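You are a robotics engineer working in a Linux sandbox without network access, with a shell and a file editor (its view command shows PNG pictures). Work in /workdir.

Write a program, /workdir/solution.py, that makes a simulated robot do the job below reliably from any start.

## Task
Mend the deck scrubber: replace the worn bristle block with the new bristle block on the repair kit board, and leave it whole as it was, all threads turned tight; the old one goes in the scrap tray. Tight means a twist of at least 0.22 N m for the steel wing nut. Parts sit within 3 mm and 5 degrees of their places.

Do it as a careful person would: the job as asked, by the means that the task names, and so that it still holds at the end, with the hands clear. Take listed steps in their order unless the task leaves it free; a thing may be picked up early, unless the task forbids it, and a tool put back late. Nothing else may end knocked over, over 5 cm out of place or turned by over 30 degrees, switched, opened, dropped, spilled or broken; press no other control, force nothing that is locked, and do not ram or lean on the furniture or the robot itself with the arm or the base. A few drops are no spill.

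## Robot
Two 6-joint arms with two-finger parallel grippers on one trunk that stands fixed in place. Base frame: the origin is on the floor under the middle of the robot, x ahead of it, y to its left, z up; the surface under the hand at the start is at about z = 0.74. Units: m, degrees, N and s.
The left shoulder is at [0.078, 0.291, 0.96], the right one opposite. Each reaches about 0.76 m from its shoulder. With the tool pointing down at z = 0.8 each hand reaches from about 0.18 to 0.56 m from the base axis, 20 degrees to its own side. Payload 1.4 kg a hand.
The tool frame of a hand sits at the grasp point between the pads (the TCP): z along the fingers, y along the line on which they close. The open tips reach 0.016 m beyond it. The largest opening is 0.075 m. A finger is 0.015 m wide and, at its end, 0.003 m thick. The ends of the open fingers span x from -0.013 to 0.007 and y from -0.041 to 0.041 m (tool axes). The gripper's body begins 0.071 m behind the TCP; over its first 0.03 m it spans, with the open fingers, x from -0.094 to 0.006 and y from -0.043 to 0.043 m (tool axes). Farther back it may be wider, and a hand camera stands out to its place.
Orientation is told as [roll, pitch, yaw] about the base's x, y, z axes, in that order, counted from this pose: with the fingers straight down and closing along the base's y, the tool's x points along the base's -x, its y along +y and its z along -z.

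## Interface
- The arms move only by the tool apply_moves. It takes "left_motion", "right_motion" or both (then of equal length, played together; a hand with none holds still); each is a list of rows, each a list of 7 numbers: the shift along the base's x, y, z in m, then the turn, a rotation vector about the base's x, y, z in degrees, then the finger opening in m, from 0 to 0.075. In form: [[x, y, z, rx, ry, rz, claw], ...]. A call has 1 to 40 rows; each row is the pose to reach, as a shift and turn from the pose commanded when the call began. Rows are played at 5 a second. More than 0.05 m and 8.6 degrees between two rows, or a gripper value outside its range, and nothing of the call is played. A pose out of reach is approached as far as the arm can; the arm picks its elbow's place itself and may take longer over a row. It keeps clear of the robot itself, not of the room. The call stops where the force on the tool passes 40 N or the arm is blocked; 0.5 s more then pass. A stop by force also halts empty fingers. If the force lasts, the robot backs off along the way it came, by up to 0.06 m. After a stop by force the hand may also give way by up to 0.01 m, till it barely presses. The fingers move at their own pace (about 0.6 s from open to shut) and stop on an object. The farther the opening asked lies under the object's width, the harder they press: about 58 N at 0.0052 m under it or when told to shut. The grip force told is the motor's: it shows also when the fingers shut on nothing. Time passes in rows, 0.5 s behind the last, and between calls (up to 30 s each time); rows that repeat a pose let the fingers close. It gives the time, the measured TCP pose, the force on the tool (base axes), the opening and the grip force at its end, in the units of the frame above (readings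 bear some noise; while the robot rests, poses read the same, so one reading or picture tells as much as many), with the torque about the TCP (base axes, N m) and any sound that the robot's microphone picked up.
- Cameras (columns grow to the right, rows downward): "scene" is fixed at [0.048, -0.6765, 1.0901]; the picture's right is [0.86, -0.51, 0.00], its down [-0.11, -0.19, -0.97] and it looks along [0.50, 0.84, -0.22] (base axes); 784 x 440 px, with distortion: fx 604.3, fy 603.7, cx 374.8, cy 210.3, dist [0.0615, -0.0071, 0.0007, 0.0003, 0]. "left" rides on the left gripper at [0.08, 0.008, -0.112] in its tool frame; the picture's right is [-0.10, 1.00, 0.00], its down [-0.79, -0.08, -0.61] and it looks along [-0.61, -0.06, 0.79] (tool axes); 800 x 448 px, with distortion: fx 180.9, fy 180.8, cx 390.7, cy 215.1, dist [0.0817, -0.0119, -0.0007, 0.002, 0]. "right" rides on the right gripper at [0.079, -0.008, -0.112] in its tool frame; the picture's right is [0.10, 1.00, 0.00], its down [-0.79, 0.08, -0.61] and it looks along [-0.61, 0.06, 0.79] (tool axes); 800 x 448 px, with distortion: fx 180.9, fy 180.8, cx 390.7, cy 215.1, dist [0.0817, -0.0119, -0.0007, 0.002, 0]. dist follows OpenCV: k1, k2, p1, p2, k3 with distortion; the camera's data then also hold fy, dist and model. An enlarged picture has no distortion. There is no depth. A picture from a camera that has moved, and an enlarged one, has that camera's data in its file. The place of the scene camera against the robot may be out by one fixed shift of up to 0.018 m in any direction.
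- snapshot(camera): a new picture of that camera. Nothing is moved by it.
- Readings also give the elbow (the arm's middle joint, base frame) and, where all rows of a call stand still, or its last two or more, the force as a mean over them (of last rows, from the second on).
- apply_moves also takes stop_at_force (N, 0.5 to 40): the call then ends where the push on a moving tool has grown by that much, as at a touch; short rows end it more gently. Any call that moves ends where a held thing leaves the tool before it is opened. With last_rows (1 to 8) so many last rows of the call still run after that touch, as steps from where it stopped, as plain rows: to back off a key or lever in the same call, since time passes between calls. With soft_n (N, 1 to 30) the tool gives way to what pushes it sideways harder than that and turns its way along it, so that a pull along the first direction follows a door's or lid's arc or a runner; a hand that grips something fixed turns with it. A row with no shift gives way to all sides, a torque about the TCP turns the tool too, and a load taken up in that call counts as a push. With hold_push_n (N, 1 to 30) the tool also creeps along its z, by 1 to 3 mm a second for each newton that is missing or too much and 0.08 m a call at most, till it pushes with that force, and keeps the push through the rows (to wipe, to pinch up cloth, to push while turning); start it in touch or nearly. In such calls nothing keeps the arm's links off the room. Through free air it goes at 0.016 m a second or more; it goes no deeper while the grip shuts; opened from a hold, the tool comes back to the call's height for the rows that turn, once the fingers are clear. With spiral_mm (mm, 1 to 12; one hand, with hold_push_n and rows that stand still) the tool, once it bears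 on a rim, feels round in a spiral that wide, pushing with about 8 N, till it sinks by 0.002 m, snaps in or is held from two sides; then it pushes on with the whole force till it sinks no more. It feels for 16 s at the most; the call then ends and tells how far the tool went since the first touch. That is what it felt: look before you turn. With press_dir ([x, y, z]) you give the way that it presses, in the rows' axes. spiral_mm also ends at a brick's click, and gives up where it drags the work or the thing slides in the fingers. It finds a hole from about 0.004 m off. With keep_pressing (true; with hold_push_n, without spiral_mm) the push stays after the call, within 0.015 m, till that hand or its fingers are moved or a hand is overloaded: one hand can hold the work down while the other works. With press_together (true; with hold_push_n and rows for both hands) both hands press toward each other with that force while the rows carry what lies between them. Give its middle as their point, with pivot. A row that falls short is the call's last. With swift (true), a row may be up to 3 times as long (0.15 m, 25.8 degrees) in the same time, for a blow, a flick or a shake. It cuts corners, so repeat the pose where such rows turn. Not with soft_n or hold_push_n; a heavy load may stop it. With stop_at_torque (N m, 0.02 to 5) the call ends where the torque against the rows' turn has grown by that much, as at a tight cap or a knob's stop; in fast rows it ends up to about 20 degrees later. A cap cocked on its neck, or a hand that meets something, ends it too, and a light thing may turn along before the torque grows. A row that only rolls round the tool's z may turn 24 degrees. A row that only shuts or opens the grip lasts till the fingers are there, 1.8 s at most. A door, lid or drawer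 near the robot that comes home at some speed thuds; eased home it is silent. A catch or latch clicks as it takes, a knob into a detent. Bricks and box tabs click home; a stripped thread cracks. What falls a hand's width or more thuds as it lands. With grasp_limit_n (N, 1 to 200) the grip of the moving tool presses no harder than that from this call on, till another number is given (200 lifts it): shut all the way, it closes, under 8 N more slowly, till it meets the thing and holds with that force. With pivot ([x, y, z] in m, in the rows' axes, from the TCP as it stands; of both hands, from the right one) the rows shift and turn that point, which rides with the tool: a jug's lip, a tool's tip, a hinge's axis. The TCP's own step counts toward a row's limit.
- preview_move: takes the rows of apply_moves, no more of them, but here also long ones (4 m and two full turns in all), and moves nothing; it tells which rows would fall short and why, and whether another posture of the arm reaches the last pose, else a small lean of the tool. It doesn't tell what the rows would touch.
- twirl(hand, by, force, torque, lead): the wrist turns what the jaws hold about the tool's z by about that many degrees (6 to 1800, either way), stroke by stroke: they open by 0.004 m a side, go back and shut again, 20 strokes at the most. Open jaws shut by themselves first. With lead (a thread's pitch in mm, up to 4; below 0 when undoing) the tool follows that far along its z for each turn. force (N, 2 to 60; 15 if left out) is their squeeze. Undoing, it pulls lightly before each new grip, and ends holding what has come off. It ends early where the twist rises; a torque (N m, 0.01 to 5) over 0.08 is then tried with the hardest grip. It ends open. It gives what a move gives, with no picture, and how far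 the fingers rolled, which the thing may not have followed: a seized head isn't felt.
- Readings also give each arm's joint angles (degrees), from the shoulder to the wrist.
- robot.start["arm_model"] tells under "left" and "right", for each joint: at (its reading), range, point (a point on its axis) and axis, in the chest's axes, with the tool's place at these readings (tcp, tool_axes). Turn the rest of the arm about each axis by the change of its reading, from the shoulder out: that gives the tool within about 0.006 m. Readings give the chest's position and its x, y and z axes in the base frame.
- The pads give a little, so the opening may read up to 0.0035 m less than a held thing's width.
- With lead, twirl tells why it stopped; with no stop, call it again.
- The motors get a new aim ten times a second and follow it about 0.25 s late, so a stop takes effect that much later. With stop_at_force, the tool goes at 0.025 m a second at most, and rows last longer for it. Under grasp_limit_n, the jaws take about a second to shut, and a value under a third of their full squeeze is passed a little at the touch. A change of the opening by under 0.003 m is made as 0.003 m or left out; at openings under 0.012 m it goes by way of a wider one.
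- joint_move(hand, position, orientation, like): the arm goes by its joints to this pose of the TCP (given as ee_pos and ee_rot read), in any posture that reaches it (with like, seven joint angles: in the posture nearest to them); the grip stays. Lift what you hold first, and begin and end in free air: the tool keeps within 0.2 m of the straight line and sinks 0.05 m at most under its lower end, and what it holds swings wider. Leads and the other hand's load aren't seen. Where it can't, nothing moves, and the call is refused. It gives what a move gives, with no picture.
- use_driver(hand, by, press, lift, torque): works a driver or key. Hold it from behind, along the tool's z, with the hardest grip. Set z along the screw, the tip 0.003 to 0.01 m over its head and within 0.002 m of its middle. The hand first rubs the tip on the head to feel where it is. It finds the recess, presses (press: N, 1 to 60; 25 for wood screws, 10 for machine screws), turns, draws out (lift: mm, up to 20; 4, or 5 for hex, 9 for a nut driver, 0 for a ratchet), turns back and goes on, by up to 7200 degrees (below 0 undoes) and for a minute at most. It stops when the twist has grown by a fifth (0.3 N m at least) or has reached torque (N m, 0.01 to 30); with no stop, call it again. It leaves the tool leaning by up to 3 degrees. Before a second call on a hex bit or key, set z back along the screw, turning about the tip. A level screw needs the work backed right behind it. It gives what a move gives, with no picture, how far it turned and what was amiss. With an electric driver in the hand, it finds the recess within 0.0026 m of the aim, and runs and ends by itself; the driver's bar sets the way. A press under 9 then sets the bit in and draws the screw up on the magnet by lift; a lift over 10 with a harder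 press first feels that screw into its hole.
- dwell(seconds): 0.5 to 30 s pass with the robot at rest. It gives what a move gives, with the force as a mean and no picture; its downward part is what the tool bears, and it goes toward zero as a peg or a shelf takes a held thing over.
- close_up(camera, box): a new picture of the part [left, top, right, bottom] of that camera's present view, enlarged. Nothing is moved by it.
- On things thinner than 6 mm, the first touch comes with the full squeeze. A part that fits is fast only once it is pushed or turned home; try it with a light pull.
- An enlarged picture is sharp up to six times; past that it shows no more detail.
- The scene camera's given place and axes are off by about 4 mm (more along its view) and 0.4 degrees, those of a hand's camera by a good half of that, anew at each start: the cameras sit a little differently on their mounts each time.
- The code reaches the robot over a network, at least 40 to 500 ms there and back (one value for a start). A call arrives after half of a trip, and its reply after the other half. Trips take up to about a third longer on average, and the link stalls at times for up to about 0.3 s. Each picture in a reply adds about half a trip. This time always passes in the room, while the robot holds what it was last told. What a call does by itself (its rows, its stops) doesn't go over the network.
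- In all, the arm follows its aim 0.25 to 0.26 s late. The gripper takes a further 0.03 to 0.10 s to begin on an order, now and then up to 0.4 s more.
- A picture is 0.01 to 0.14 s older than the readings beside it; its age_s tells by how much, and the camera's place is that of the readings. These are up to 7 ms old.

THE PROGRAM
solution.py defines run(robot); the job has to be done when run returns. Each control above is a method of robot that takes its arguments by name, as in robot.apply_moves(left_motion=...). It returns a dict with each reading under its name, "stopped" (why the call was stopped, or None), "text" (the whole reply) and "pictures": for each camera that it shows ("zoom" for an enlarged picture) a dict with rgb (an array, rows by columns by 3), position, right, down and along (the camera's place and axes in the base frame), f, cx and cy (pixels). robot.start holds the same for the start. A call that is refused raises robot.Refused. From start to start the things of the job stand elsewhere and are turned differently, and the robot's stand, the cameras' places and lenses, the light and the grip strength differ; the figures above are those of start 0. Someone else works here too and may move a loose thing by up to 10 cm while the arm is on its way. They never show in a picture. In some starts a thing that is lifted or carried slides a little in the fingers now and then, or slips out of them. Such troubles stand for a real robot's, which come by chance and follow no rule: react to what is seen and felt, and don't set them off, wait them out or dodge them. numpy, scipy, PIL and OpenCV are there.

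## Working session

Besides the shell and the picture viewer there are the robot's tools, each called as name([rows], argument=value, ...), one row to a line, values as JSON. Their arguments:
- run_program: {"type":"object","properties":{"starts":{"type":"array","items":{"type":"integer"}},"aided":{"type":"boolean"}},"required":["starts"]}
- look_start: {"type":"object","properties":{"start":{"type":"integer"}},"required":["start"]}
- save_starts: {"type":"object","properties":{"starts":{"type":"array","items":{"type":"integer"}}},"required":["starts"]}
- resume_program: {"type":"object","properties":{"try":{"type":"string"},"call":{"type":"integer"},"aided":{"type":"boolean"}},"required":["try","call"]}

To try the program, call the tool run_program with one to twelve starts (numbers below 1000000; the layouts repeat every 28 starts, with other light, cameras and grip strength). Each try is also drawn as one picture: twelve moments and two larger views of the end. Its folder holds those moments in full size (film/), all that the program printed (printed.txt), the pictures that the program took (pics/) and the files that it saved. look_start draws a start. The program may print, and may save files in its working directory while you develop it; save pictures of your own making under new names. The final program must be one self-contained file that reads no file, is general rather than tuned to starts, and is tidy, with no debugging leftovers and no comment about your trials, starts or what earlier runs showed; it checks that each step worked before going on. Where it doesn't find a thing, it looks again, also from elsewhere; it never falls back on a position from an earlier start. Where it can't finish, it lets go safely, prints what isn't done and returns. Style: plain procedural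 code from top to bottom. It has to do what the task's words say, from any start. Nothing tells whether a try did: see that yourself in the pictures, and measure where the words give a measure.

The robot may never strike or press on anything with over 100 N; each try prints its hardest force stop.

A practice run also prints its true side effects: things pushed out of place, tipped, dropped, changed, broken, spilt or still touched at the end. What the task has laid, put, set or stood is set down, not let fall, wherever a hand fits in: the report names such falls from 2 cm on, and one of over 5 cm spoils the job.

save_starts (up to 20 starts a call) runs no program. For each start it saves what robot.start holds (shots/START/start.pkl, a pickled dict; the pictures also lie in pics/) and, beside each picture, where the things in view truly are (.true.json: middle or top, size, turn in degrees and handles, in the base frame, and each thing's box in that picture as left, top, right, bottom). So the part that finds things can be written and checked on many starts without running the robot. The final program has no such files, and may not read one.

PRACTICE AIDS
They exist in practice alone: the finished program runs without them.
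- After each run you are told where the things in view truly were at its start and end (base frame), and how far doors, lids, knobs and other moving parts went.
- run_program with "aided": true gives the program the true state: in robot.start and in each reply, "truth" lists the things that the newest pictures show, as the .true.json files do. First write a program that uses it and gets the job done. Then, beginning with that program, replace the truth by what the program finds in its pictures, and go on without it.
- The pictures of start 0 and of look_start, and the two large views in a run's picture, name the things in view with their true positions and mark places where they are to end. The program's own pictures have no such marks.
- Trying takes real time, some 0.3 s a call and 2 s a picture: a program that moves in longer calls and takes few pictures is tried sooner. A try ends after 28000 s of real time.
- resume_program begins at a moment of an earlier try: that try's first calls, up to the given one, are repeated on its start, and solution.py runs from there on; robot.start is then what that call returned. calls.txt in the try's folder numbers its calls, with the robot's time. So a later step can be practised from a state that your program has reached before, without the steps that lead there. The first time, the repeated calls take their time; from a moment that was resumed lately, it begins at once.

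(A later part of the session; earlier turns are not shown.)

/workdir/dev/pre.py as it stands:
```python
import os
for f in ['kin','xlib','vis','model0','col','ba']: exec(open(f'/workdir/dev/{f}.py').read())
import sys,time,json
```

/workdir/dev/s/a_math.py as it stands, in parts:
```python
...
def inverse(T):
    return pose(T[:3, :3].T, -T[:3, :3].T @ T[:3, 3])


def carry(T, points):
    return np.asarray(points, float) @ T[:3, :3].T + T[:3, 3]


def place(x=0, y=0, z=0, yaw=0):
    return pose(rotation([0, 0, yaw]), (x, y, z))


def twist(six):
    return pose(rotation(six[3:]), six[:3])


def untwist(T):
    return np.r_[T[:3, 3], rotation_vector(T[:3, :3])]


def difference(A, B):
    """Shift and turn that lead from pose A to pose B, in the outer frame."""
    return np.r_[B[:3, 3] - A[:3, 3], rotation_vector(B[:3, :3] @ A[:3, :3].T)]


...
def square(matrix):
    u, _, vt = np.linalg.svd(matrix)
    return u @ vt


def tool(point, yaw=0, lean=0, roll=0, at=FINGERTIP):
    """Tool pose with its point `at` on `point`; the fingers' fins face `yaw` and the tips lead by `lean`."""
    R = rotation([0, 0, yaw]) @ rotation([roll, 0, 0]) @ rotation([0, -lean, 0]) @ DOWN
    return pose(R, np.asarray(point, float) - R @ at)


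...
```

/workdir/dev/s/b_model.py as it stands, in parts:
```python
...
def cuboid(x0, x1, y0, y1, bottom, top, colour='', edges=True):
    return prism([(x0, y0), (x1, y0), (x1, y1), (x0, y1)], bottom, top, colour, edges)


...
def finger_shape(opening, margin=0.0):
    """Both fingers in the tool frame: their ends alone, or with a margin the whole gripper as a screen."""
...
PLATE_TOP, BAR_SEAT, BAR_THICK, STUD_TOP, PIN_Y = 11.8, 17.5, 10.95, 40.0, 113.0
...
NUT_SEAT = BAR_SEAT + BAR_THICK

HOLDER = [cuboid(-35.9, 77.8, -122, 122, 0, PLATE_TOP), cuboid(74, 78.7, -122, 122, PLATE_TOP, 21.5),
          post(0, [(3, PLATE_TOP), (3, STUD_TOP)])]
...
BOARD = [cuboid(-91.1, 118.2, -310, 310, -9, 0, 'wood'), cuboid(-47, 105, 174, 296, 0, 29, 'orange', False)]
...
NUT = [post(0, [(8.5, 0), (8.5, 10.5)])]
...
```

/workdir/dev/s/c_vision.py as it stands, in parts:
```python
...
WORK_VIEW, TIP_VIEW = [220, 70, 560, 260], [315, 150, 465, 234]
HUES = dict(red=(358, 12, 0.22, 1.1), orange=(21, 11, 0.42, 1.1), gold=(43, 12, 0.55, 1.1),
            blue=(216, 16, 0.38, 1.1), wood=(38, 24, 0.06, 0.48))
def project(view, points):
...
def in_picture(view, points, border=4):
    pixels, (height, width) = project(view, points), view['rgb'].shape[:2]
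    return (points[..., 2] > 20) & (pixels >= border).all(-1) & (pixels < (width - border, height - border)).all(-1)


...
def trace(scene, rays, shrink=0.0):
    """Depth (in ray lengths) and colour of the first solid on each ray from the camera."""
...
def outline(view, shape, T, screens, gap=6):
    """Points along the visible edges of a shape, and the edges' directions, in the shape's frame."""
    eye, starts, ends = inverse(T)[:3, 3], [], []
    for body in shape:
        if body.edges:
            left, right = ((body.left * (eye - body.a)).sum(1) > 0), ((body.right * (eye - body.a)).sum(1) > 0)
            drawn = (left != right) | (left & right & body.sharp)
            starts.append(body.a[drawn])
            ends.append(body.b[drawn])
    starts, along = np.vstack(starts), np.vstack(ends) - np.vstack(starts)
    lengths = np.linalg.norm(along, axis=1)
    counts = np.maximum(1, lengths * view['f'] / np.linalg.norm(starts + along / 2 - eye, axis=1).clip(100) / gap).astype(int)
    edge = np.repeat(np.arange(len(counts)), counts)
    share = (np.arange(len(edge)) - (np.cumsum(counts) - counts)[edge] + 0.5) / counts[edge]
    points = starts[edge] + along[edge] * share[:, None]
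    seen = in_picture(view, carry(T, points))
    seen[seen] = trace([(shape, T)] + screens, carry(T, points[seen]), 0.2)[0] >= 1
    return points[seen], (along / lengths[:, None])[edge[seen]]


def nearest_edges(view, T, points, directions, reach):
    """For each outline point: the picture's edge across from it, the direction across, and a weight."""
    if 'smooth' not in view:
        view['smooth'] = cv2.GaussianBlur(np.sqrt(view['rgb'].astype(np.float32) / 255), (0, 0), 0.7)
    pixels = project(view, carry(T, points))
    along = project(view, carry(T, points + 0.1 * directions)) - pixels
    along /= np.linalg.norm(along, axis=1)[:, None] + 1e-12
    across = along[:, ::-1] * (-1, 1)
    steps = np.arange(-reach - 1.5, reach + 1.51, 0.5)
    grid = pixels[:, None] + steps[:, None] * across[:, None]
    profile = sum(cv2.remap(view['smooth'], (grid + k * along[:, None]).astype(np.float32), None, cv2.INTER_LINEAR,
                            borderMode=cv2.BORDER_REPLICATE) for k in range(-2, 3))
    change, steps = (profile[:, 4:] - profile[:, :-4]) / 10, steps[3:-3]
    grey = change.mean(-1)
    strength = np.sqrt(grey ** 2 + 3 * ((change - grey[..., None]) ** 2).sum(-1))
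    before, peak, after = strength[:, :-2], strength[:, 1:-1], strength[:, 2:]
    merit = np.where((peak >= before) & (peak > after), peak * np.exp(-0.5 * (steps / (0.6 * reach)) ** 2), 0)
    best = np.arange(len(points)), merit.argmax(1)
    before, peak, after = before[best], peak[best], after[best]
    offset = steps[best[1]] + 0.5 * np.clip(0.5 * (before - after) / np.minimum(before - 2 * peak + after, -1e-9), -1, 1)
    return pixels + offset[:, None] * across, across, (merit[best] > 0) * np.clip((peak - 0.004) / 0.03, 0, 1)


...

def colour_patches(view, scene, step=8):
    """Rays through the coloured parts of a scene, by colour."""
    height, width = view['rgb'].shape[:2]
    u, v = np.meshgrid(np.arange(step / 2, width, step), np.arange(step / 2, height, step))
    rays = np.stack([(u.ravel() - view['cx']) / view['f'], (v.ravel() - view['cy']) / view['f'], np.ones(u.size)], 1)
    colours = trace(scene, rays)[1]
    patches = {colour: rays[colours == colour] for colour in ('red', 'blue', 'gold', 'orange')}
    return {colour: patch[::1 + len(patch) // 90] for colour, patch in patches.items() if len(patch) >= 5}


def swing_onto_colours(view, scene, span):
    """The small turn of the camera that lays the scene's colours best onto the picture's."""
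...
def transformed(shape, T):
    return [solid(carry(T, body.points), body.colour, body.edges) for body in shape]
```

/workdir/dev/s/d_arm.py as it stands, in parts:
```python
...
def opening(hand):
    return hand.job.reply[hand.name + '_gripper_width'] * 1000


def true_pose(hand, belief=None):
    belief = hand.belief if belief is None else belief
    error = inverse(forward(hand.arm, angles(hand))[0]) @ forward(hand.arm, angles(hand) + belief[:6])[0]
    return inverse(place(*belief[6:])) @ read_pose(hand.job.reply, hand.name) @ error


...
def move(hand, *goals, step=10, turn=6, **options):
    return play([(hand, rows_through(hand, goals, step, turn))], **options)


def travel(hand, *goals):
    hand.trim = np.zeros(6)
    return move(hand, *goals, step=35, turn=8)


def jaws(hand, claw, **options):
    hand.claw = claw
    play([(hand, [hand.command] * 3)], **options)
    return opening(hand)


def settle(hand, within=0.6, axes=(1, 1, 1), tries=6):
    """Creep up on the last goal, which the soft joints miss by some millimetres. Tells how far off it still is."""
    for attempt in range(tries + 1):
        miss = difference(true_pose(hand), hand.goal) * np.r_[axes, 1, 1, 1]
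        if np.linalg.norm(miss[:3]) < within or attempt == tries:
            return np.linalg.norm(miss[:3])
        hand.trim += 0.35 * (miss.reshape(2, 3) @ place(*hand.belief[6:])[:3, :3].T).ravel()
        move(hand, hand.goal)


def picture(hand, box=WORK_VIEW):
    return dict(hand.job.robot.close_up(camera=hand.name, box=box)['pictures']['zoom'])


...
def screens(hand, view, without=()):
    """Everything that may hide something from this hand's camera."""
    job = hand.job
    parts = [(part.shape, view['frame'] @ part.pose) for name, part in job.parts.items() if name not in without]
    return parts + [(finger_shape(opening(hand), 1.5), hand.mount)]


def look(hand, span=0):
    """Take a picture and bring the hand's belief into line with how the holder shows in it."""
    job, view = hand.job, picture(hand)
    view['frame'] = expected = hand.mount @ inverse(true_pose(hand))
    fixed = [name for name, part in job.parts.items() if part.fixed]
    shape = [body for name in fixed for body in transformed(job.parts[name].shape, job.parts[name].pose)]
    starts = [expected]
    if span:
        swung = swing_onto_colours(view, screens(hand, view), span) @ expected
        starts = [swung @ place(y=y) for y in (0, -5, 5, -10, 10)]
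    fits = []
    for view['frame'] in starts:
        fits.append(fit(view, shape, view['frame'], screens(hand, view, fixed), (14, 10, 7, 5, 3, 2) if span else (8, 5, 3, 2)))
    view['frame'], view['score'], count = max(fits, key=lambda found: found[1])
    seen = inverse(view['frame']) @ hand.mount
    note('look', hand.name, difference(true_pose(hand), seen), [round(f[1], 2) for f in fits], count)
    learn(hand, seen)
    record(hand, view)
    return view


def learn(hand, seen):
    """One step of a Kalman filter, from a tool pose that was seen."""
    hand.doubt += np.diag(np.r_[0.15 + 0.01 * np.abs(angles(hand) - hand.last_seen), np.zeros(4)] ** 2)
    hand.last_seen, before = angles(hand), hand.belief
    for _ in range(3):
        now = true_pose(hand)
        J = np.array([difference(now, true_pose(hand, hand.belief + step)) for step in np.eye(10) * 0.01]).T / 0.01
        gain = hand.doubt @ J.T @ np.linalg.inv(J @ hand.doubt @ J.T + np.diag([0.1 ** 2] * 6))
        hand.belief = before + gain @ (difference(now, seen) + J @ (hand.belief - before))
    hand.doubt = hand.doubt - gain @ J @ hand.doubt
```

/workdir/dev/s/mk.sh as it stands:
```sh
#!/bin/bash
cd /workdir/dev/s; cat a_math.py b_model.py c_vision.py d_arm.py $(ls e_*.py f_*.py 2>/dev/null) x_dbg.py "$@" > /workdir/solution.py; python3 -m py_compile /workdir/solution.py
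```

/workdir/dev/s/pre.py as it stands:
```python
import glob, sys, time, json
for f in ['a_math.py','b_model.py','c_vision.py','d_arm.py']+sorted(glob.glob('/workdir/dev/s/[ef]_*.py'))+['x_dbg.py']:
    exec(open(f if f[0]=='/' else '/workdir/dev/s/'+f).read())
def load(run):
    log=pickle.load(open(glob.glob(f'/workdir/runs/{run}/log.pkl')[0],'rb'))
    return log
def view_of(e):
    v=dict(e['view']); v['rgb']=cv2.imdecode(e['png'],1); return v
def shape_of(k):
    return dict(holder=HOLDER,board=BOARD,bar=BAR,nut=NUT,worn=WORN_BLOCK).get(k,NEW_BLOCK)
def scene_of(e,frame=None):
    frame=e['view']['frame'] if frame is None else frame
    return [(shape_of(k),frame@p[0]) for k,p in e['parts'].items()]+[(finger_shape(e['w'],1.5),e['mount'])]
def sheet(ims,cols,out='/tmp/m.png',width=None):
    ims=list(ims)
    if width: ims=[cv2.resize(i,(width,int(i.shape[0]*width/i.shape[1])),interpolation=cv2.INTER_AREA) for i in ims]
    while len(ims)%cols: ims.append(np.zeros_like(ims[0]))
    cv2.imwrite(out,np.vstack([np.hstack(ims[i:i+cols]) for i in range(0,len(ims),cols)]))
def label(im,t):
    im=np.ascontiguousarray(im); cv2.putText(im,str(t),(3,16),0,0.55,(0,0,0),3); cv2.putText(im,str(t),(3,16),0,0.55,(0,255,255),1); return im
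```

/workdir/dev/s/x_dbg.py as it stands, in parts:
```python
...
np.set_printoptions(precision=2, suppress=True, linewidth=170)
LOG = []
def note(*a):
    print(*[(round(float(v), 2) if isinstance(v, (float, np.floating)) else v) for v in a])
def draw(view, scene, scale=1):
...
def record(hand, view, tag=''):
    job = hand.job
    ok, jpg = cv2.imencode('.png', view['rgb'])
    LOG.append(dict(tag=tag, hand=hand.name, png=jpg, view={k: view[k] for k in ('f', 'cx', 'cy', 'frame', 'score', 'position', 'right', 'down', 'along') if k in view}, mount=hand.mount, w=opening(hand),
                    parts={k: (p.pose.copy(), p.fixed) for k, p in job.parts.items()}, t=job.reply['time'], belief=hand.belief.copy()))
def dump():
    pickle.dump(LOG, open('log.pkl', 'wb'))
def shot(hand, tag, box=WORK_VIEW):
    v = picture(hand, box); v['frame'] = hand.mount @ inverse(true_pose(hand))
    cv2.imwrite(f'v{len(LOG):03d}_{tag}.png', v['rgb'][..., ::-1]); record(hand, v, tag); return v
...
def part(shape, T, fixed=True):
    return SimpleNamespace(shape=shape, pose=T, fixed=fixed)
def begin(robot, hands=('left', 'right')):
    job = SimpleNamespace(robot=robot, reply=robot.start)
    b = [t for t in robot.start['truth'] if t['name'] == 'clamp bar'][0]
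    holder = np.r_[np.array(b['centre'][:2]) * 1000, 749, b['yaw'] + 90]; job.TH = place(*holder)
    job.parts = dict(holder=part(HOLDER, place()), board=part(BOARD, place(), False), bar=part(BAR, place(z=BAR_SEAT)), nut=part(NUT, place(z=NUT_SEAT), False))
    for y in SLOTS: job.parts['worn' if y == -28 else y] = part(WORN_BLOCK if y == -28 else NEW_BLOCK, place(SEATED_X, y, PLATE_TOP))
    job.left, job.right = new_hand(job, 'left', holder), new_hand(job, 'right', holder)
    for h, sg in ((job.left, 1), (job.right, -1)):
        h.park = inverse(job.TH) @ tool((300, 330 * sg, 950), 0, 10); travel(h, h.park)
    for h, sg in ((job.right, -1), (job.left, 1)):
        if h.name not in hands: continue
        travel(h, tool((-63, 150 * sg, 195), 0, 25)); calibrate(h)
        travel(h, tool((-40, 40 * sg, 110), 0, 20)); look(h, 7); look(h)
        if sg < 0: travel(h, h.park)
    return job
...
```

```bash
cd /workdir/dev/s && python3 - <<'EOF'
s=open('c_vision.py').read()
a=s.index("def nearest_edges"); b=s.index("def colour_patches")
s=s[:a]+'''def rays_through(view, pixels):
    return np.c_[(pixels - (view['cx'], view['cy'])) / view['f'], np.ones(len(pixels))]


def nearest_edges(view, scene, points, directions, reach):
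    """For each outline point of the scene's first shape: the picture's edge near it, the way across, and a weight.

    Far off, only the step in colour that the scene foretells counts; close by, any edge that is not against it."""
    if 'smooth' not in view:
        view['smooth'] = cv2.GaussianBlur(np.sqrt(view['rgb'].astype(np.float32) / 255), (0, 0), 0.7)
    pixels = project(view, carry(scene[0][1], points))
    along = project(view, carry(scene[0][1], points + 0.1 * directions)) - pixels
    along /= np.linalg.norm(along, axis=1)[:, None] + 1e-12
    across = along[:, ::-1] * (-1, 1)
    sides = trace(scene, rays_through(view, np.vstack([pixels + 2 * across, pixels - 2 * across])))[1]
    foretold = np.subtract(*np.array([SHADES.get(side, (0, 0, 0)) for side in sides]).reshape(2, -1, 3)) / 100
    size = np.linalg.norm(foretold, axis=1)

    steps = np.arange(-reach - 1.5, reach + 1.51, 0.5)
    grid = pixels[:, None] + steps[:, None] * across[:, None]
    profile = sum(cv2.remap(view['smooth'], (grid + k * along[:, None]).astype(np.float32), None, cv2.INTER_LINEAR,
                            borderMode=cv2.BORDER_REPLICATE) for k in range(-2, 3))
    change, steps = (profile[:, 4:] - profile[:, :-4]) / 10, steps[3:-3]
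    agreed = (change * foretold[:, None]).sum(-1) / (size[:, None] + 1e-9)
    grey = change.mean(-1)
    strength = np.sqrt(grey ** 2 + 3 * ((change - grey[..., None]) ** 2).sum(-1)) * (agreed > -0.004)
    if reach > 4 and np.mean(size > 0.05) > 0.15:
        strength = 1.7 * agreed.clip(0) * (size > 0.05)[:, None]

    before, peak, after = strength[:, :-2], strength[:, 1:-1], strength[:, 2:]
    merit = np.where((peak >= before) & (peak > after), peak * np.exp(-0.5 * (steps / (0.7 * reach)) ** 2), 0)
    best = np.arange(len(points)), merit.argmax(1)
    before, peak, after = before[best], peak[best], after[best]
    offset = steps[best[1]] + 0.5 * np.clip(0.5 * (before - after) / np.minimum(before - 2 * peak + after, -1e-9), -1, 1)
    return pixels + offset[:, None] * across, across, (merit[best] > 0) * np.clip((peak - 0.004) / 0.03, 0, 1)


def fit(view, shape, T, screens, reaches=(8, 5, 3, 2), spread=(20, 20, 20, 10, 10, 10), rigid=False):
    """Pull a shape onto the picture's edges; `spread` is how far (mm, degrees) it may be from T in its own axes.

    With `rigid`, the screens move along with it. Gives the pose, the share of the visible outline that lies on edges,
    and the number of points on that outline."""
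    first, stiffness = T, np.diag(1 / np.square(spread, dtype=float))
    for reach in reaches:
        shift = T @ inverse(first) if rigid else np.eye(4)
        others = [(other, where if other[0].colour == 'dark' else shift @ where) for other, where in screens]
        points, directions = outline(view, shape, T, others, 10 if reach > 4 else 6)
        if len(points) < 8:
            return first, 0.0, 0
        found, across, weight = nearest_edges(view, [(shape, T)] + others, points, directions, reach)
        for power in (1, 1, 2, 2):
            misses = [((project(view, carry(T @ twist(step), points)) - found) * across).sum(1)
                      for step in np.eye(7, 6, -1) * 0.01]
            J = (np.array(misses[1:]) - misses[0]).T / 0.01
            trust = weight / (1 + (misses[0] / (0.3 * reach)) ** 2) ** power
            T = T @ twist(-np.linalg.solve(J.T @ (J * trust[:, None]) + stiffness,
                                           J.T @ (trust * misses[0]) + stiffness @ untwist(inverse(first) @ T)))
    return T, np.mean(np.minimum(2 * weight, 1) * np.exp(-0.5 * (misses[0] / 0.7) ** 2)), len(points)


'''+s[b:]
s=s.replace("HUES = dict(","SHADES = dict(red=(16, -7, -9), blue=(-8, -2, 10), gold=(9, 1, -10), orange=(18, -2, -16), wood=(6, 0, -6),\n              grey=(-5, -5, -3), black=(-5, -5, -5), dark=(-10, -10, -10))\nHUES = dict(")
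s=s.replace("""    u, v = np.meshgrid(np.arange(step / 2, width, step), np.arange(step / 2, height, step))
    rays = np.stack([(u.ravel() - view['cx']) / view['f'], (v.ravel() - view['cy']) / view['f'], np.ones(u.size)], 1)
""","""    rays = rays_through(view, np.mgrid[step / 2:width:step, step / 2:height:step].reshape(2, -1).T)
""")
open('c_vision.py','w').write(s)
EOF
cat > t2.py <<'EOF'
exec(open('pre.py').read())
rng=np.random.default_rng(0)
def look_off(e,v,start,coarse=(20,12,7),fine=(5,3,2,2)):
    P=e['parts']; fixed=[k for k in P if P[k][1]]
    shape=[b for k in fixed for b in transformed(shape_of(k),P[k][0])]
    scr=lambda T,wo:[(shape_of(k),T@P[k][0]) for k in P if k not in wo]+[(finger_shape(e['w'],1.5),e['mount'])]
    T,_,_=fit(v,shape+BOARD,start,scr(start,fixed+['board']),coarse,rigid=True)
    return fit(v,shape,T,scr(T,fixed),fine,rigid=True)
for run in ('011_start0','011_start3'):
  log=load(run)
  for i,e in enumerate(log):
    if e['tag'] or i%3==2: continue
    v=view_of(e); t=time.time(); T,s,n=look_off(e,v,v['frame']); T,s,n=look_off(e,v,T); t=(time.time()-t)/2
    out=[]
    for k in range(5):
        T1,s1,_=look_off(e,v,e['mount']@twist(rng.normal(size=6)*[4,4,4,2,2,2])@inverse(e['mount'])@T)
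        d=difference(inverse(T)@e['mount'],inverse(T1)@e['mount']); out.append('%.2f/%.2f'%(np.linalg.norm(d[:3]),s1))
    print(run,i,'%.2f -> %.2f'%(v['score'],s),difference(inverse(v['frame'])@e['mount'],inverse(T)@e['mount']),*out,'%.1fs'%t)
EOF
OMP_NUM_THREADS=1 python3 t2.py
```

```text
011_start0 0 0.71 -> 0.66 [ 0.39 -0.08  0.46  0.02  0.35 -0.  ] 0.01/0.66 0.02/0.66 12.84/0.24 0.02/0.66 0.01/0.66 0.1s
011_start0 1 0.68 -> 0.66 [ 0.5   0.01  0.42 -0.01  0.38 -0.03] 0.02/0.66 0.00/0.66 10.96/0.20 6.16/0.53 2.78/0.29 0.1s
011_start0 3 0.67 -> 0.65 [ 0.01  0.01  0.01 -0.01  0.01 -0.01] 0.03/0.65 20.03/0.32 0.02/0.65 24.06/0.30 7.79/0.58 0.1s
011_start0 4 0.67 -> 0.65 [-0.16 -0.06  0.28  0.25 -0.16 -0.02] 16.22/0.23 0.01/0.66 0.01/0.65 7.65/0.59 0.08/0.65 0.1s
011_start0 6 0.77 -> 0.74 [ 0.48 -0.05  0.22  0.01  0.46  0.01] 4.87/0.54 4.34/0.41 0.01/0.74 0.01/0.74 0.00/0.74 0.1s
011_start0 7 0.76 -> 0.74 [ 0.69 -0.2   0.63  0.12  0.79  0.03] 0.02/0.74 0.01/0.74 0.02/0.74 0.01/0.74 0.01/0.74 0.1s
011_start0 9 0.70 -> 0.64 [-0.09  0.03  0.11 -0.01  0.03 -0.02] 0.00/0.64 4.94/0.21 0.00/0.64 0.01/0.64 0.00/0.64 0.1s
011_start0 10 0.71 -> 0.67 [-0.09 -0.03  0.12  0.01  0.04  0.01] 0.01/0.67 15.08/0.17 0.01/0.67 0.01/0.67 9.21/0.22 0.1s
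011_start0 12 0.70 -> 0.68 [-0.09 -0.01  0.07 -0.01  0.02 -0.03] 8.81/0.18 10.63/0.52 0.01/0.68 4.10/0.54 0.01/0.68 0.1s
011_start0 13 0.75 -> 0.67 [ 0.04 -0.11 -0.05  0.   -0.03  0.01] 22.90/0.17 0.00/0.67 10.10/0.19 0.05/0.67 2.06/0.62 0.1s
011_start0 15 0.63 -> 0.66 [-0.11 -0.12  0.02  0.03 -0.06  0.05] 5.36/0.13 0.01/0.66 0.00/0.66 0.48/0.63 0.01/0.66 0.1s
011_start0 16 0.66 -> 0.67 [-0.06 -0.1   0.07  0.03  0.01  0.05] 0.02/0.67 0.02/0.67 0.00/0.67 0.01/0.67 0.00/0.67 0.1s
011_start0 18 0.75 -> 0.73 [-0.02  0.08  0.   -0.03 -0.   -0.03] 7.24/0.23 0.00/0.73 0.00/0.73 1.81/0.68 0.01/0.73 0.1s
011_start0 19 0.73 -> 0.71 [ 0.05 -0.1   0.05  0.04  0.07  0.03] 0.04/0.71 1.23/0.69 12.57/0.18 0.02/0.71 0.00/0.71 0.1s
011_start0 21 0.69 -> 0.68 [-0.1   0.05 -0.01 -0.05 -0.08 -0.  ] 0.01/0.68 0.01/0.68 0.01/0.68 0.03/0.68 0.00/0.68 0.1s
011_start0 22 0.70 -> 0.71 [ 0.8  -0.52 -0.3  -0.01  0.68 -0.02] 0.01/0.71 0.01/0.71 0.01/0.71 0.01/0.71 2.50/0.43 0.1s
011_start0 24 0.72 -> 0.70 [ 0.21 -0.02  0.07  0.02  0.13 -0.03] 0.04/0.71 0.01/0.71 0.01/0.70 6.37/0.57 0.04/0.71 0.1s
011_start0 25 0.72 -> 0.70 [ 0.11 -0.02  0.04  0.02  0.07 -0.02] 0.01/0.70 31.95/0.22 0.03/0.70 6.20/0.57 0.02/0.70 0.1s
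011_start3 0 0.67 -> 0.64 [ 0.01  0.   -0.06 -0.01 -0.02 -0.02] 0.01/0.64 0.00/0.64 0.01/0.64 0.00/0.64 0.00/0.64 0.1s
011_start3 1 0.66 -> 0.64 [ 0.56  0.07  0.39 -0.03  0.41 -0.05] 0.01/0.64 0.01/0.64 0.01/0.64 0.01/0.64 0.01/0.64 0.1s
011_start3 3 0.34 -> 0.64 [-5.2   0.74  1.45  1.18 -2.15  0.  ] 19.27/0.22 0.03/0.63 0.03/0.63 0.02/0.64 0.02/0.63 0.1s
011_start3 4 0.37 -> 0.61 [-4.77  1.92  3.83 -0.59 -1.91  0.41] 0.01/0.61 0.01/0.61 0.00/0.61 0.01/0.61 0.01/0.61 0.1s
011_start3 6 0.57 -> 0.70 [ 0.15 -1.5   0.78  0.64  0.39  0.28] 0.00/0.70 0.01/0.70 0.02/0.70 0.01/0.70 0.00/0.70 0.1s
011_start3 7 0.61 -> 0.71 [ 1.41 -5.31 -0.12  1.17  1.01  0.55] 0.01/0.71 0.00/0.71 0.01/0.71 0.02/0.71 9.08/0.50 0.1s
011_start3 9 0.55 -> 0.63 [ 1.28 -0.49 -1.22 -0.08 -0.21 -0.12] 0.00/0.63 0.01/0.63 0.01/0.63 2.14/0.39 0.00/0.63 0.1s
011_start3 10 0.60 -> 0.62 [-0.    0.07 -0.35 -0.04 -0.3  -0.06] 12.42/0.20 0.03/0.62 0.00/0.62 0.06/0.61 17.34/0.20 0.1s
011_start3 12 0.27 -> 0.65 [-4.04  1.13  1.73 -1.86 -2.56 -2.54] 15.65/0.14 0.03/0.65 0.05/0.65 0.05/0.65 0.04/0.65 0.1s
011_start3 13 0.29 -> 0.65 [-1.68  7.79 -0.57 -2.8  -2.95 -4.21] 0.01/0.65 4.54/0.18 0.01/0.65 0.01/0.65 0.01/0.65 0.1s
011_start3 15 0.46 -> 0.71 [-0.37  1.   -2.4   0.06 -2.6   0.03] 0.03/0.71 21.66/0.23 0.00/0.71 11.74/0.52 0.02/0.71 0.1s
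011_start3 16 0.68 -> 0.69 [-0.05 -0.05 -0.25  0.   -0.26  0.01] 0.01/0.69 0.00/0.69 0.02/0.69 0.01/0.69 0.00/0.69 0.1s
011_start3 18 0.17 -> 0.13 [10.91  3.12 10.71  2.07  9.63  0.2 ] 32.35/0.28 22.38/0.16 2.45/0.12 31.20/0.57 8.00/0.13 0.1s
011_start3 19 0.24 -> 0.52 [-12.23   2.9   -9.56   0.27  -7.89  -0.05] 13.98/0.15 4.06/0.53 3.87/0.54 15.09/0.22 2.78/0.36 0.1s
011_start3 21 0.31 -> 0.33 [ 0.76 -7.15 -1.63 -0.12  0.98  0.3 ] 5.20/0.11 27.96/0.25 15.27/0.27 38.78/0.35 3.67/0.37 0.1s
011_start3 22 0.09 -> 0.08 [ 0.99 -1.96 -4.59  4.33 -1.74 -0.69] 22.38/0.11 24.08/0.14 15.58/0.13 5.15/0.08 28.72/0.09 0.1s
011_start3 24 0.32 -> 0.27 [ 8.15 -0.18  2.49 -0.15  7.23 -3.45] 7.45/0.27 6.25/0.32 6.34/0.34 11.99/0.25 12.96/0.27 0.1s
011_start3 25 0.18 -> 0.52 [ -9.21 -37.5  -39.53  -5.65   1.66   4.14] 12.45/0.29 12.49/0.59 5.65/0.46 1.75/0.51 25.44/0.59 0.1s
```

```bash
cd /workdir/dev/s && cat >> pre.py <<'EOF'
def look_off(e,v,start,coarse=(20,12,7),fine=(5,3,2,2)):
    P=e['parts']; fixed=[k for k in P if P[k][1]]
    shape=[b for k in fixed for b in transformed(shape_of(k),P[k][0])]
    scr=lambda T,wo:[(shape_of(k),T@P[k][0]) for k in P if k not in wo]+[(finger_shape(e['w'],1.5),e['mount'])]
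    T=fit(v,shape+BOARD,start,scr(start,fixed+['board']),coarse,rigid=True)[0] if coarse else start
    return fit(v,shape,T,scr(T,fixed),fine,rigid=True)
def resid_img(e,v,T,scale=2):
    im=cv2.resize(v['rgb'][...,::-1],None,fx=scale,fy=scale,interpolation=cv2.INTER_CUBIC); sc=scene_of(e,T)
    for i,(sh,W) in enumerate(sc[:-1]):
        o=sc[:i]+sc[i+1:]; P,D=outline(v,sh,W,o,6)
        if not len(P): continue
        q,n,w=nearest_edges(v,[(sh,W)]+o,P,D,3); p=project(v,carry(W,P))
        for a,b,ww in zip(p,q,w):
            A=((a+.5)*scale-.5); B=A+(b-a)*scale*5
            if ww>0.2: cv2.line(im,tuple(A.round().astype(int)),tuple(B.round().astype(int)),(0,255,0) if np.linalg.norm(b-a)<0.6 else (255,0,255),1)
            cv2.circle(im,tuple(A.round().astype(int)),1,(0,255,0) if ww>0.2 else (255,128,0),-1)
    return im
EOF
cat > t3.py <<'EOF'
exec(open('pre.py').read())
log=load('011_start0'); ims=[]
for i in (1,7):
    e=log[i]; v=view_of(e); T,s,n=look_off(e,v,v['frame']); ims.append(resid_img(e,v,T))
sheet(ims,1)
EOF
OMP_NUM_THREADS=1 python3 t3.py
```

```text
(no output)
```

View /tmp/m.png

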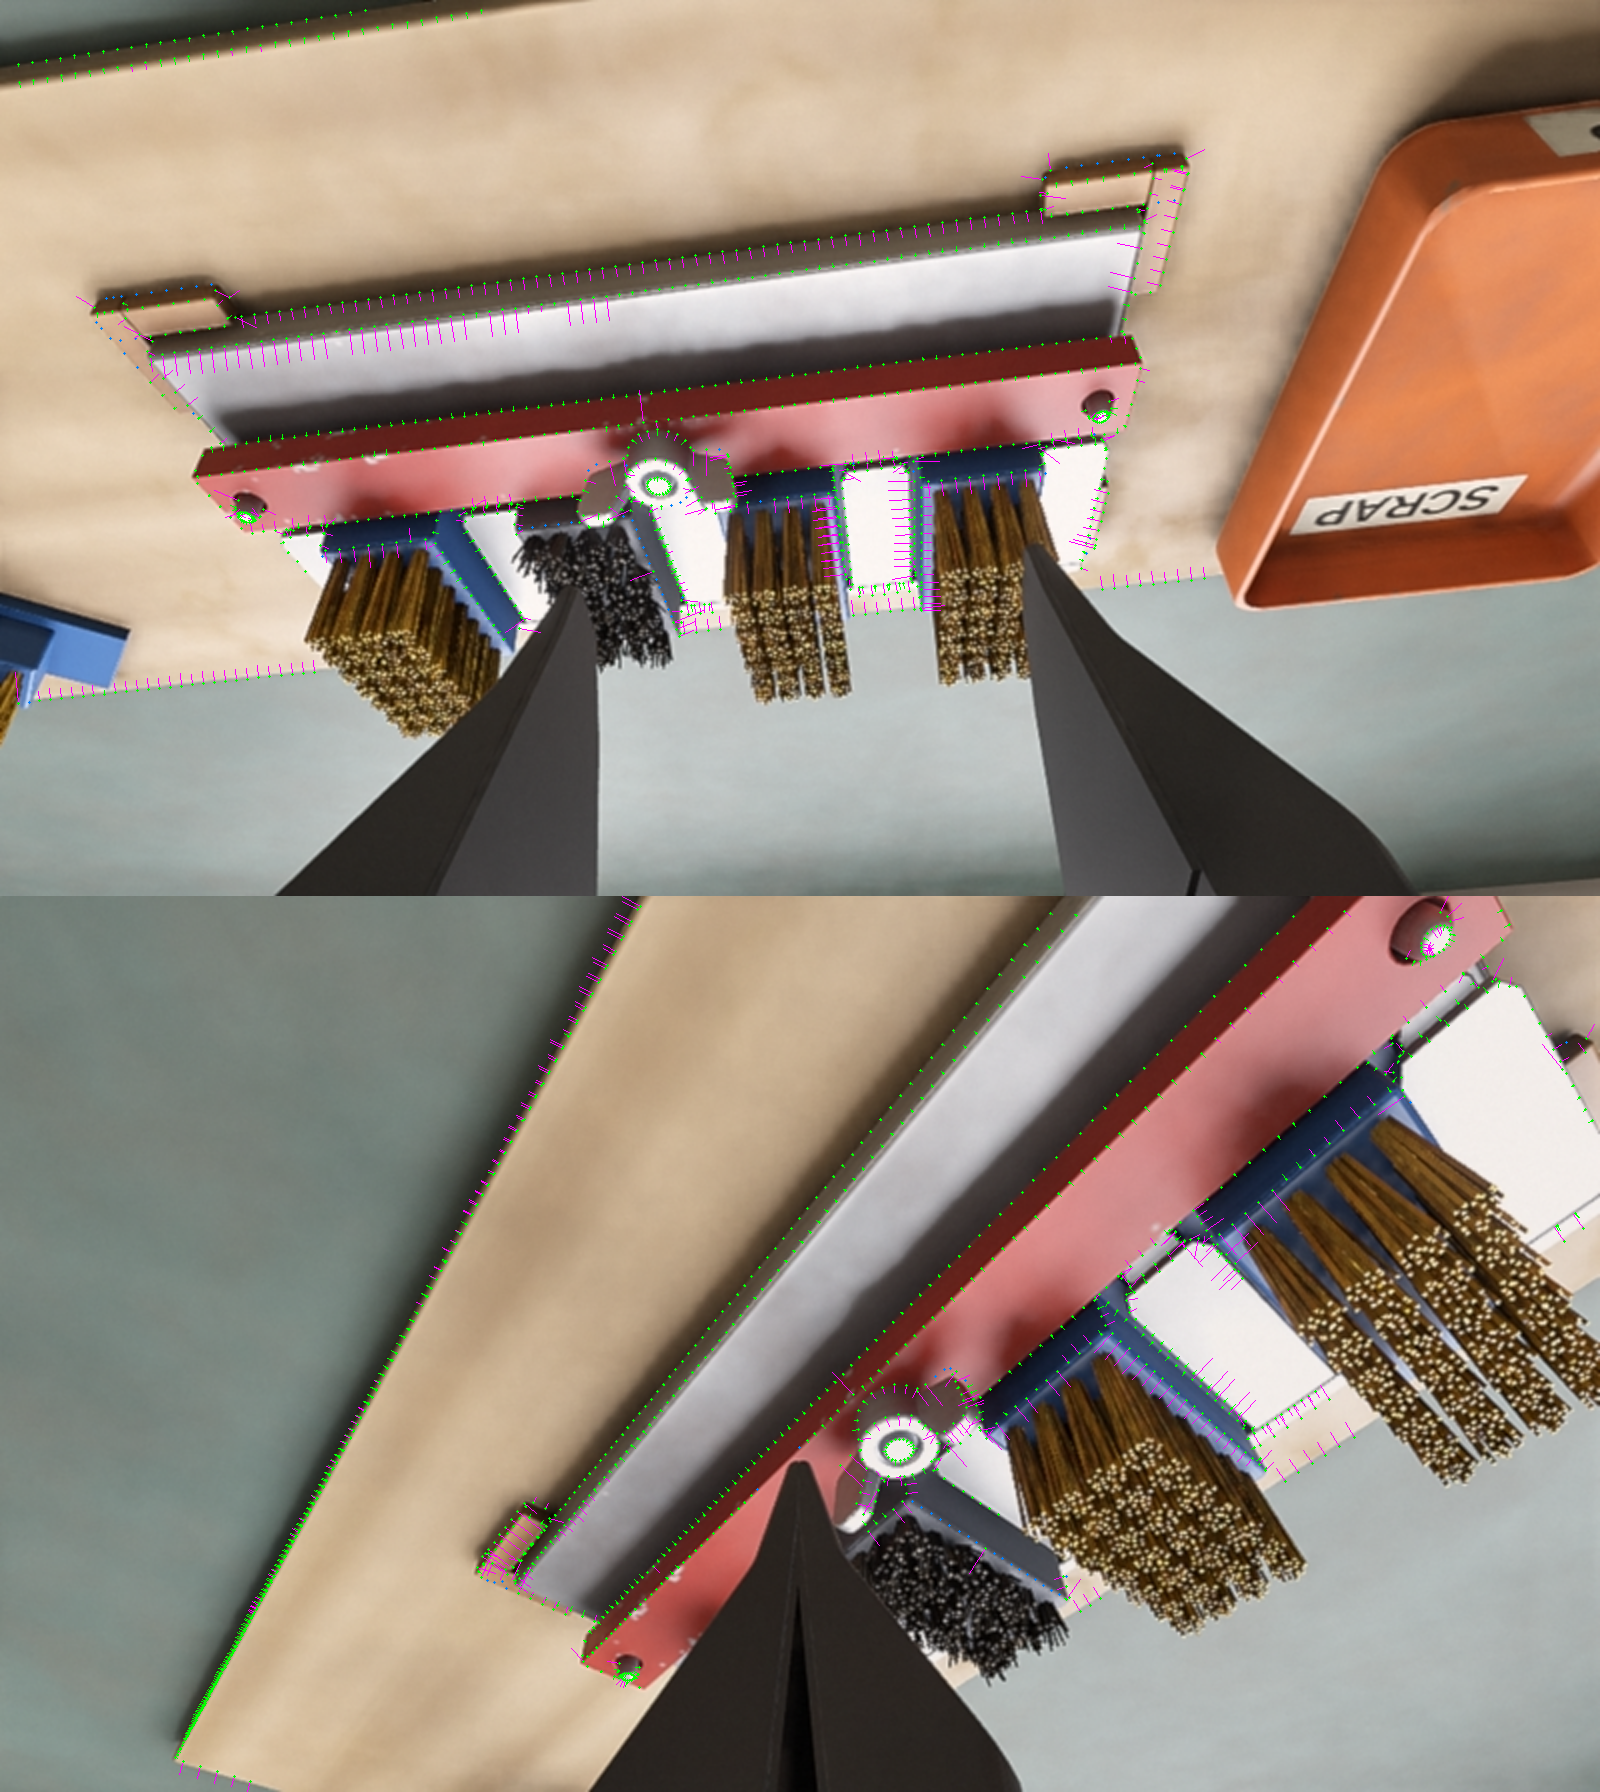

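```bash
cd /workdir/dev/s && python3 - <<'EOF'
s=open('c_vision.py').read()
a=s.index("    counts = np.maximum(1, lengths"); b=s.index("    seen[seen] = trace")
s=s[:a]+'''    counts = np.ceil(lengths / 0.7).astype(int)
    edge = np.repeat(np.arange(len(counts)), counts)
    stride = along[edge] / counts[edge, None]
    points = starts[edge] + stride * (np.arange(len(edge)) - (np.cumsum(counts) - counts)[edge] + 0.5)[:, None]
    run = np.linalg.norm(project(view, carry(T, points + stride)) - project(view, carry(T, points)), axis=1)
    seen = np.diff(np.cumsum(run * in_picture(view, carry(T, points))) // gap, prepend=0) > 0
'''+s[b:]
open('c_vision.py','w').write(s)
s=open('d_arm.py').read()
a=s.index("def look(hand"); b=s.index("def learn")
s=s[:a]+'''def register(job, view, frame, hand_screen):
    """Fit the holder and all that sits fast on it, first along with the board, which it stands a little loose on."""
    fixed = [body for part in job.parts.values() if part.fixed for body in transformed(part.shape, part.pose)]
    loose = [part for part in job.parts.values() if not part.fixed]
    hiding = lambda T: [(part.shape, T @ part.pose) for part in loose] + hand_screen
    frame = fit(view, fixed + BOARD, frame, hiding(frame), (20, 12, 7), rigid=True)[0]
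    return fit(view, fixed, frame, hiding(frame) + [(BOARD, frame)], (5, 3, 2, 2), rigid=True)


def look(hand, span=0):
    """Take a picture and bring the hand's belief into line with how the holder shows in it."""
    job, view = hand.job, picture(hand)
    view['frame'] = expected = hand.mount @ inverse(true_pose(hand))
    if span:
        expected = swing_onto_colours(view, screens(hand, view), span) @ expected
    fits = []
    for x, y in ((0, 0), (0, 5), (0, -5), (5, 0), (-5, 0), (0, 12), (0, -12), (10, 0), (-10, 0)):
        fits.append(register(job, view, expected @ place(x, y), [(finger_shape(opening(hand), 1.5), hand.mount)]))
        frame, view['score'], count = max(fits, key=lambda found: found[1])
        if len(fits) >= 3 and view['score'] > 0.5:
            break
    seen = inverse(frame) @ hand.mount
    note('look', hand.name, difference(true_pose(hand), seen), np.array([f[1] for f in fits]), count)
    if view['score'] > 0.42:
        view['frame'] = frame
        learn(hand, seen)
    record(hand, view)
    return view


'''+s[b:]
s=s.replace("return parts + [(finger_shape","return parts + [(BOARD, view['frame']), (finger_shape")
s=s.replace("        if np.linalg.norm(miss[:3]) < within or","        if VERBOSE: note('   miss', miss)\n        if np.linalg.norm(miss[:3]) < within or")
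open('d_arm.py','w').write(s)
s=open('x_dbg.py').read()
s=s.replace(" board=part(BOARD, place(), False),","").replace("LOG = []","LOG = []; VERBOSE = False")
s=s.replace("def note(*a):\n    print(*[(round(float(v), 2) if isinstance(v, (float, np.floating)) else v) for v in a])",
"NOTES = open('notes.txt', 'w') if 'glob' not in dir() else None\ndef note(*a):\n    print(*[(round(float(v), 2) if isinstance(v, (float, np.floating)) else v) for v in a], file=NOTES, flush=True)")
open('x_dbg.py','w').write(s)
s=open('pre.py').read()
s=s.replace("for k,p in e['parts'].items()]+[","for k,p in e['parts'].items() if k!='board']+[(BOARD,frame)]+[")
a=s.index("def look_off"); b=s.index("def resid_img")
s=s[:a]+'''def job_of(e): return SimpleNamespace(parts={k:part(shape_of(k),*p) for k,p in e['parts'].items() if k!='board'})
def look_off(e,v,start): return register(job_of(e),v,start,[(finger_shape(e['w'],1.5),e['mount'])])
'''+s[b:]
open('pre.py','w').write(s)
s=open('b_model.py').read()
s=s.replace("HOLDER = [cuboid(-35.9, 77.8, -122, 122, 0, PLATE_TOP), cuboid","HOLDER = [cuboid(-35.9, 77.8, -122, 122, 0, PLATE_TOP), cuboid")
open('b_model.py','w').write(s)
EOF
cat > e7.py <<'EOF'
def run(robot):
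    global VERBOSE
    job = begin(robot, ('left',)); L = job.left; VERBOSE = True
    travel(L, tool((-10, 0, 90), -90, 10)); look(L); jaws(L, 0)
    move(L, tool((-10, 0, 70), -90, 10)); look(L); note(settle(L)); look(L)
    for yaw, lean in ((-45, 10), (-20, 30), (0, 45), (30, 30), (-45, 30), (-90, 30), (-120, 10)):
        note(yaw, lean)
        travel(L, tool((-25, 0, 70), yaw, lean)); look(L); note(settle(L)); look(L); shot(L, 'nut', [330, 130, 460, 203])
    dump()
EOF
./mk.sh e7.py
```

```text
(no output)
```

run_program(starts=[3], aided=true)

```text
start 3: the program ran to its end; ended at 85 s after 87 calls; force stops 0; side effects: none; picture: runs/012_start3/film.png
truly, at the start (base frame, m): bristle block middle [0.407, 0.102, 0.787], turned -45.0 degrees; bristle block middle [0.447, 0.062, 0.787], turned -45.0 degrees; bristle block middle [0.623, -0.164, 0.775], turned 2.0 degrees; bristle block middle [0.526, -0.017, 0.787], turned -45.0 degrees; clamp bar middle [0.443, 0.018, 0.772], turned -45.0 degrees; steel wing nut middle [0.443, 0.018, 0.788], turned -45.0 degrees; worn bristle block middle [0.486, 0.022, 0.778], turned -45.0 degrees; scrap top [0.297, 0.205, 0.753], turned -45.0 degrees; scrap tray middle [0.297, 0.205, 0.763], turned -45.0 degrees; scrubber holder middle [0.458, 0.034, 0.769], turned -45.0 degrees; repair kit board middle [0.453, 0.028, 0.747], turned -45.0 degrees
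truly, at the end (base frame, m): bristle block middle [0.407, 0.102, 0.787], turned -45.0 degrees; bristle block middle [0.447, 0.062, 0.787], turned -45.0 degrees; bristle block middle [0.623, -0.164, 0.775], turned 2.0 degrees; bristle block middle [0.526, -0.017, 0.787], turned -45.0 degrees; clamp bar middle [0.443, 0.018, 0.772], turned -45.0 degrees; steel wing nut middle [0.443, 0.018, 0.788], turned -45.0 degrees; worn bristle block middle [0.486, 0.022, 0.778], turned -45.0 degrees; scrap top [0.297, 0.205, 0.753], turned -45.0 degrees; scrubber holder middle [0.458, 0.034, 0.769], turned -45.0 degrees; repair kit board middle [0.453, 0.028, 0.747], turned -45.0 degrees; scrap tray middle [0.297, 0.205, 0.763], turned -45.0 degrees
```

```bash
cd /workdir/runs; cat 012_start3/notes.txt
```

```text
mount left [ 0.89 -0.98 -3.32 -0.    0.02  0.01] 0.35
look left [ 0.74 -1.68 -0.19 -1.54 -1.98  2.62] [0.63 0.64 0.63] 782
look left [ 0.05  0.05 -0.08 -0.04 -0.03 -0.01] [0.63 0.64 0.63] 792
look left [-2.94 -0.57 -0.38  0.49  0.44  0.15] [0.61 0.62 0.61] 512
look left [-0.68  0.27  0.02  0.21  0.09 -0.15] [0.65 0.66 0.65] 468
   miss [ 1.39 -0.82  0.4  -0.24 -0.21 -0.02]
   miss [ 0.54 -0.26  0.8  -0.14 -0.22 -0.12]
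   miss [ 0.54 -0.26  0.8  -0.14 -0.22 -0.12]
   miss [ 0.12 -0.55  0.8  -0.14 -0.22 -0.12]
   miss [-0.02 -0.13  0.68 -0.02  0.17  0.11]
   miss [ 0.19 -0.34  0.87  0.08  0.17  0.11]
   miss [ 0.19 -0.34  0.87  0.08  0.17  0.11]
0.96
look left [ 1.09  0.28 -0.44  0.05  0.05  0.07] [0.66 0.65 0.65] 456
-45 10
look left [ 1.43  0.02 -0.21  0.13 -0.28  0.16] [0.73 0.73 0.72] 691
   miss [-0.74 -1.45  2.11 -0.18 -0.09  0.26]
   miss [ 0.61 -0.8   1.41 -0.04 -0.09  0.28]
   miss [ 0.68 -0.73  1.31 -0.04 -0.09  0.28]
   miss [ 0.25  1.83 -1.52  0.39  0.03  0.31]
   miss [-0.32 -0.16 -0.09 -0.16  0.05  0.05]
0.37
look left [-0.52  0.56 -0.64  0.14  0.04 -0.03] [0.71 0.72 0.71] 691
-20 30
look left [-0.6   0.9   0.39 -0.54  0.07 -0.75] [0.63 0.62 0.62] 872
   miss [ 1.05 -2.63  1.35 -0.22 -0.49  1.23]
   miss [ 0.79  1.32 -1.26  0.19 -0.11  0.04]
   miss [-0.27  0.98 -0.58  0.11  0.14 -0.06]
   miss [-0.21  1.2  -0.97  0.11  0.14 -0.06]
   miss [ 0.15  0.25 -0.58 -0.    0.09 -0.1 ]
   miss [ 0.22  0.2  -0.57 -0.    0.09 -0.1 ]
   miss [-0.59 -0.89  0.43 -0.17  0.16 -0.2 ]
1.15
look left [ 0.45 -0.23  0.48 -0.27  0.1  -0.12] [0.63 0.62 0.63] 895
0 45
look left [ 0.86 -0.48  0.46 -0.09  0.19  0.32] [0.68 0.68 0.68] 887
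   miss [-0.31 -0.09 -1.74  0.26 -0.74  0.06]
   miss [ 0.99  0.35  0.16 -0.05 -0.21  0.12]
   miss [ 0.99  0.35  0.16 -0.05 -0.21  0.12]
   miss [ 1.    0.49  0.16 -0.05 -0.21  0.12]
   miss [ 0.2  -0.15  0.67 -0.13 -0.2   0.05]
   miss [ 0.2  -0.56  0.36  0.05 -0.03 -0.3 ]
   miss [ 0.07  0.32 -0.23 -0.02 -0.02 -0.37]
0.4
look left [ 0.65  0.21 -0.2   0.02 -0.05  0.  ] [0.69 0.68 0.68] 886
30 30
look left [-1.33  0.44 -0.92  0.1  -0.21  0.16] [0.68 0.68 0.68] 840
   miss [ 2.1  -3.86  4.26 -1.58  6.2  11.85]
   miss [-0.45 -4.84  3.93 -0.51  3.58  8.29]
   miss [-1.46 -4.55  3.52 -0.44  3.61  8.14]
   miss [-1.26 -4.58  2.15  0.1   3.17  6.76]
   miss [-1.18 -5.04  1.5   0.49  2.69  5.86]
   miss [-1.11 -6.26  3.17  0.41  2.21  5.22]
   miss [-1.02 -6.63  3.63  0.61  1.54  4.77]
7.63
look left [-0.87 -0.76  0.64  0.21 -0.16  0.07] [0.68 0.69 0.69] 874
-45 30
look left [ 0.16 -3.82 -0.03  0.14 -0.68 -0.27] [0.73 0.73 0.65] 453
   miss [ -2.48 -15.79   9.88   8.14   2.92  19.59]
   miss [ -1.14 -11.24   3.75   6.3    1.44  13.14]
   miss [-1.04 -7.88  3.3   4.35  0.93  8.84]
   miss [-0.99 -4.1   2.59  2.76  0.46  5.7 ]
   miss [-0.87 -1.64  1.16  2.05  0.53  3.53]
   miss [-1.25 -0.43  0.77  1.35  0.04  2.19]
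   miss [ 0.51 -0.33  0.89  1.06  0.11  1.66]
1.07
look left [2.76 0.6  0.99 0.04 0.61 0.43] [0.7  0.69 0.68] 648
-90 30
look left [-1.4  -0.09  1.27  0.06  0.18 -0.2 ] [0.93 0.92 0.93] 137
   miss [ -2.01 -15.66   8.36   8.17  -4.48  19.7 ]
   miss [-2.27 -9.76  4.95  5.61 -2.81 13.51]
   miss [-1.7  -5.77  3.61  4.04 -1.84  8.64]
   miss [-0.69 -4.32  2.64  2.33 -1.2   5.5 ]
   miss [-0.3  -1.6   1.21  1.53 -0.66  3.83]
   miss [ 0.13 -1.68  1.37  1.3  -0.44  2.42]
   miss [-0.14 -0.64  0.78  0.63 -0.29  1.76]
1.02
look left [ 1.79 -0.07 -1.5  -0.41  0.21  0.13] [0.69 0.72 0.68] 390
-120 10
look left [-3.66 -0.47 -0.76  1.24  0.64 -0.93] [0.46 0.46 0.48 0.53] 405
   miss [ -0.33 -15.75   9.45   0.42 -14.09  18.08]
   miss [ -2.97 -11.45   7.17   1.19  -8.76  11.32]
   miss [-2.32 -6.66  4.17  0.99 -5.29  7.76]
   miss [-1.05 -3.26  1.69  1.03 -3.68  4.88]
   miss [-0.37 -1.98  0.48  0.9  -2.19  3.34]
   miss [-0.02 -0.53  0.39  0.47 -1.6   2.19]
   miss [ 0.05 -1.57  1.27  0.27 -0.84  1.29]
2.02
look left [ 3.94  0.74  3.86 -0.63  0.25  0.74] [0.71 0.57 0.58] 375
```

```bash
cd /workdir/dev/s && cat > t3.py <<'EOF'
exec(open('pre.py').read())
log=load('012_start3'); ims=[]
for e in [e for e in log if e['tag']][:6]:
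    v=view_of(e); T=look_off(e,v,v['frame'])[0]
    N=fit(v,NUT[:1],T@place(z=NUT_SEAT),[],(5,3,2),(1,1,.3,.1,.1,.1))[0]
    ims.append(draw(v,[(NUT,T@place(z=NUT_SEAT))]))
sheet(ims,2)
EOF
OMP_NUM_THREADS=1 python3 t3.py
```

```text
(no output)
```

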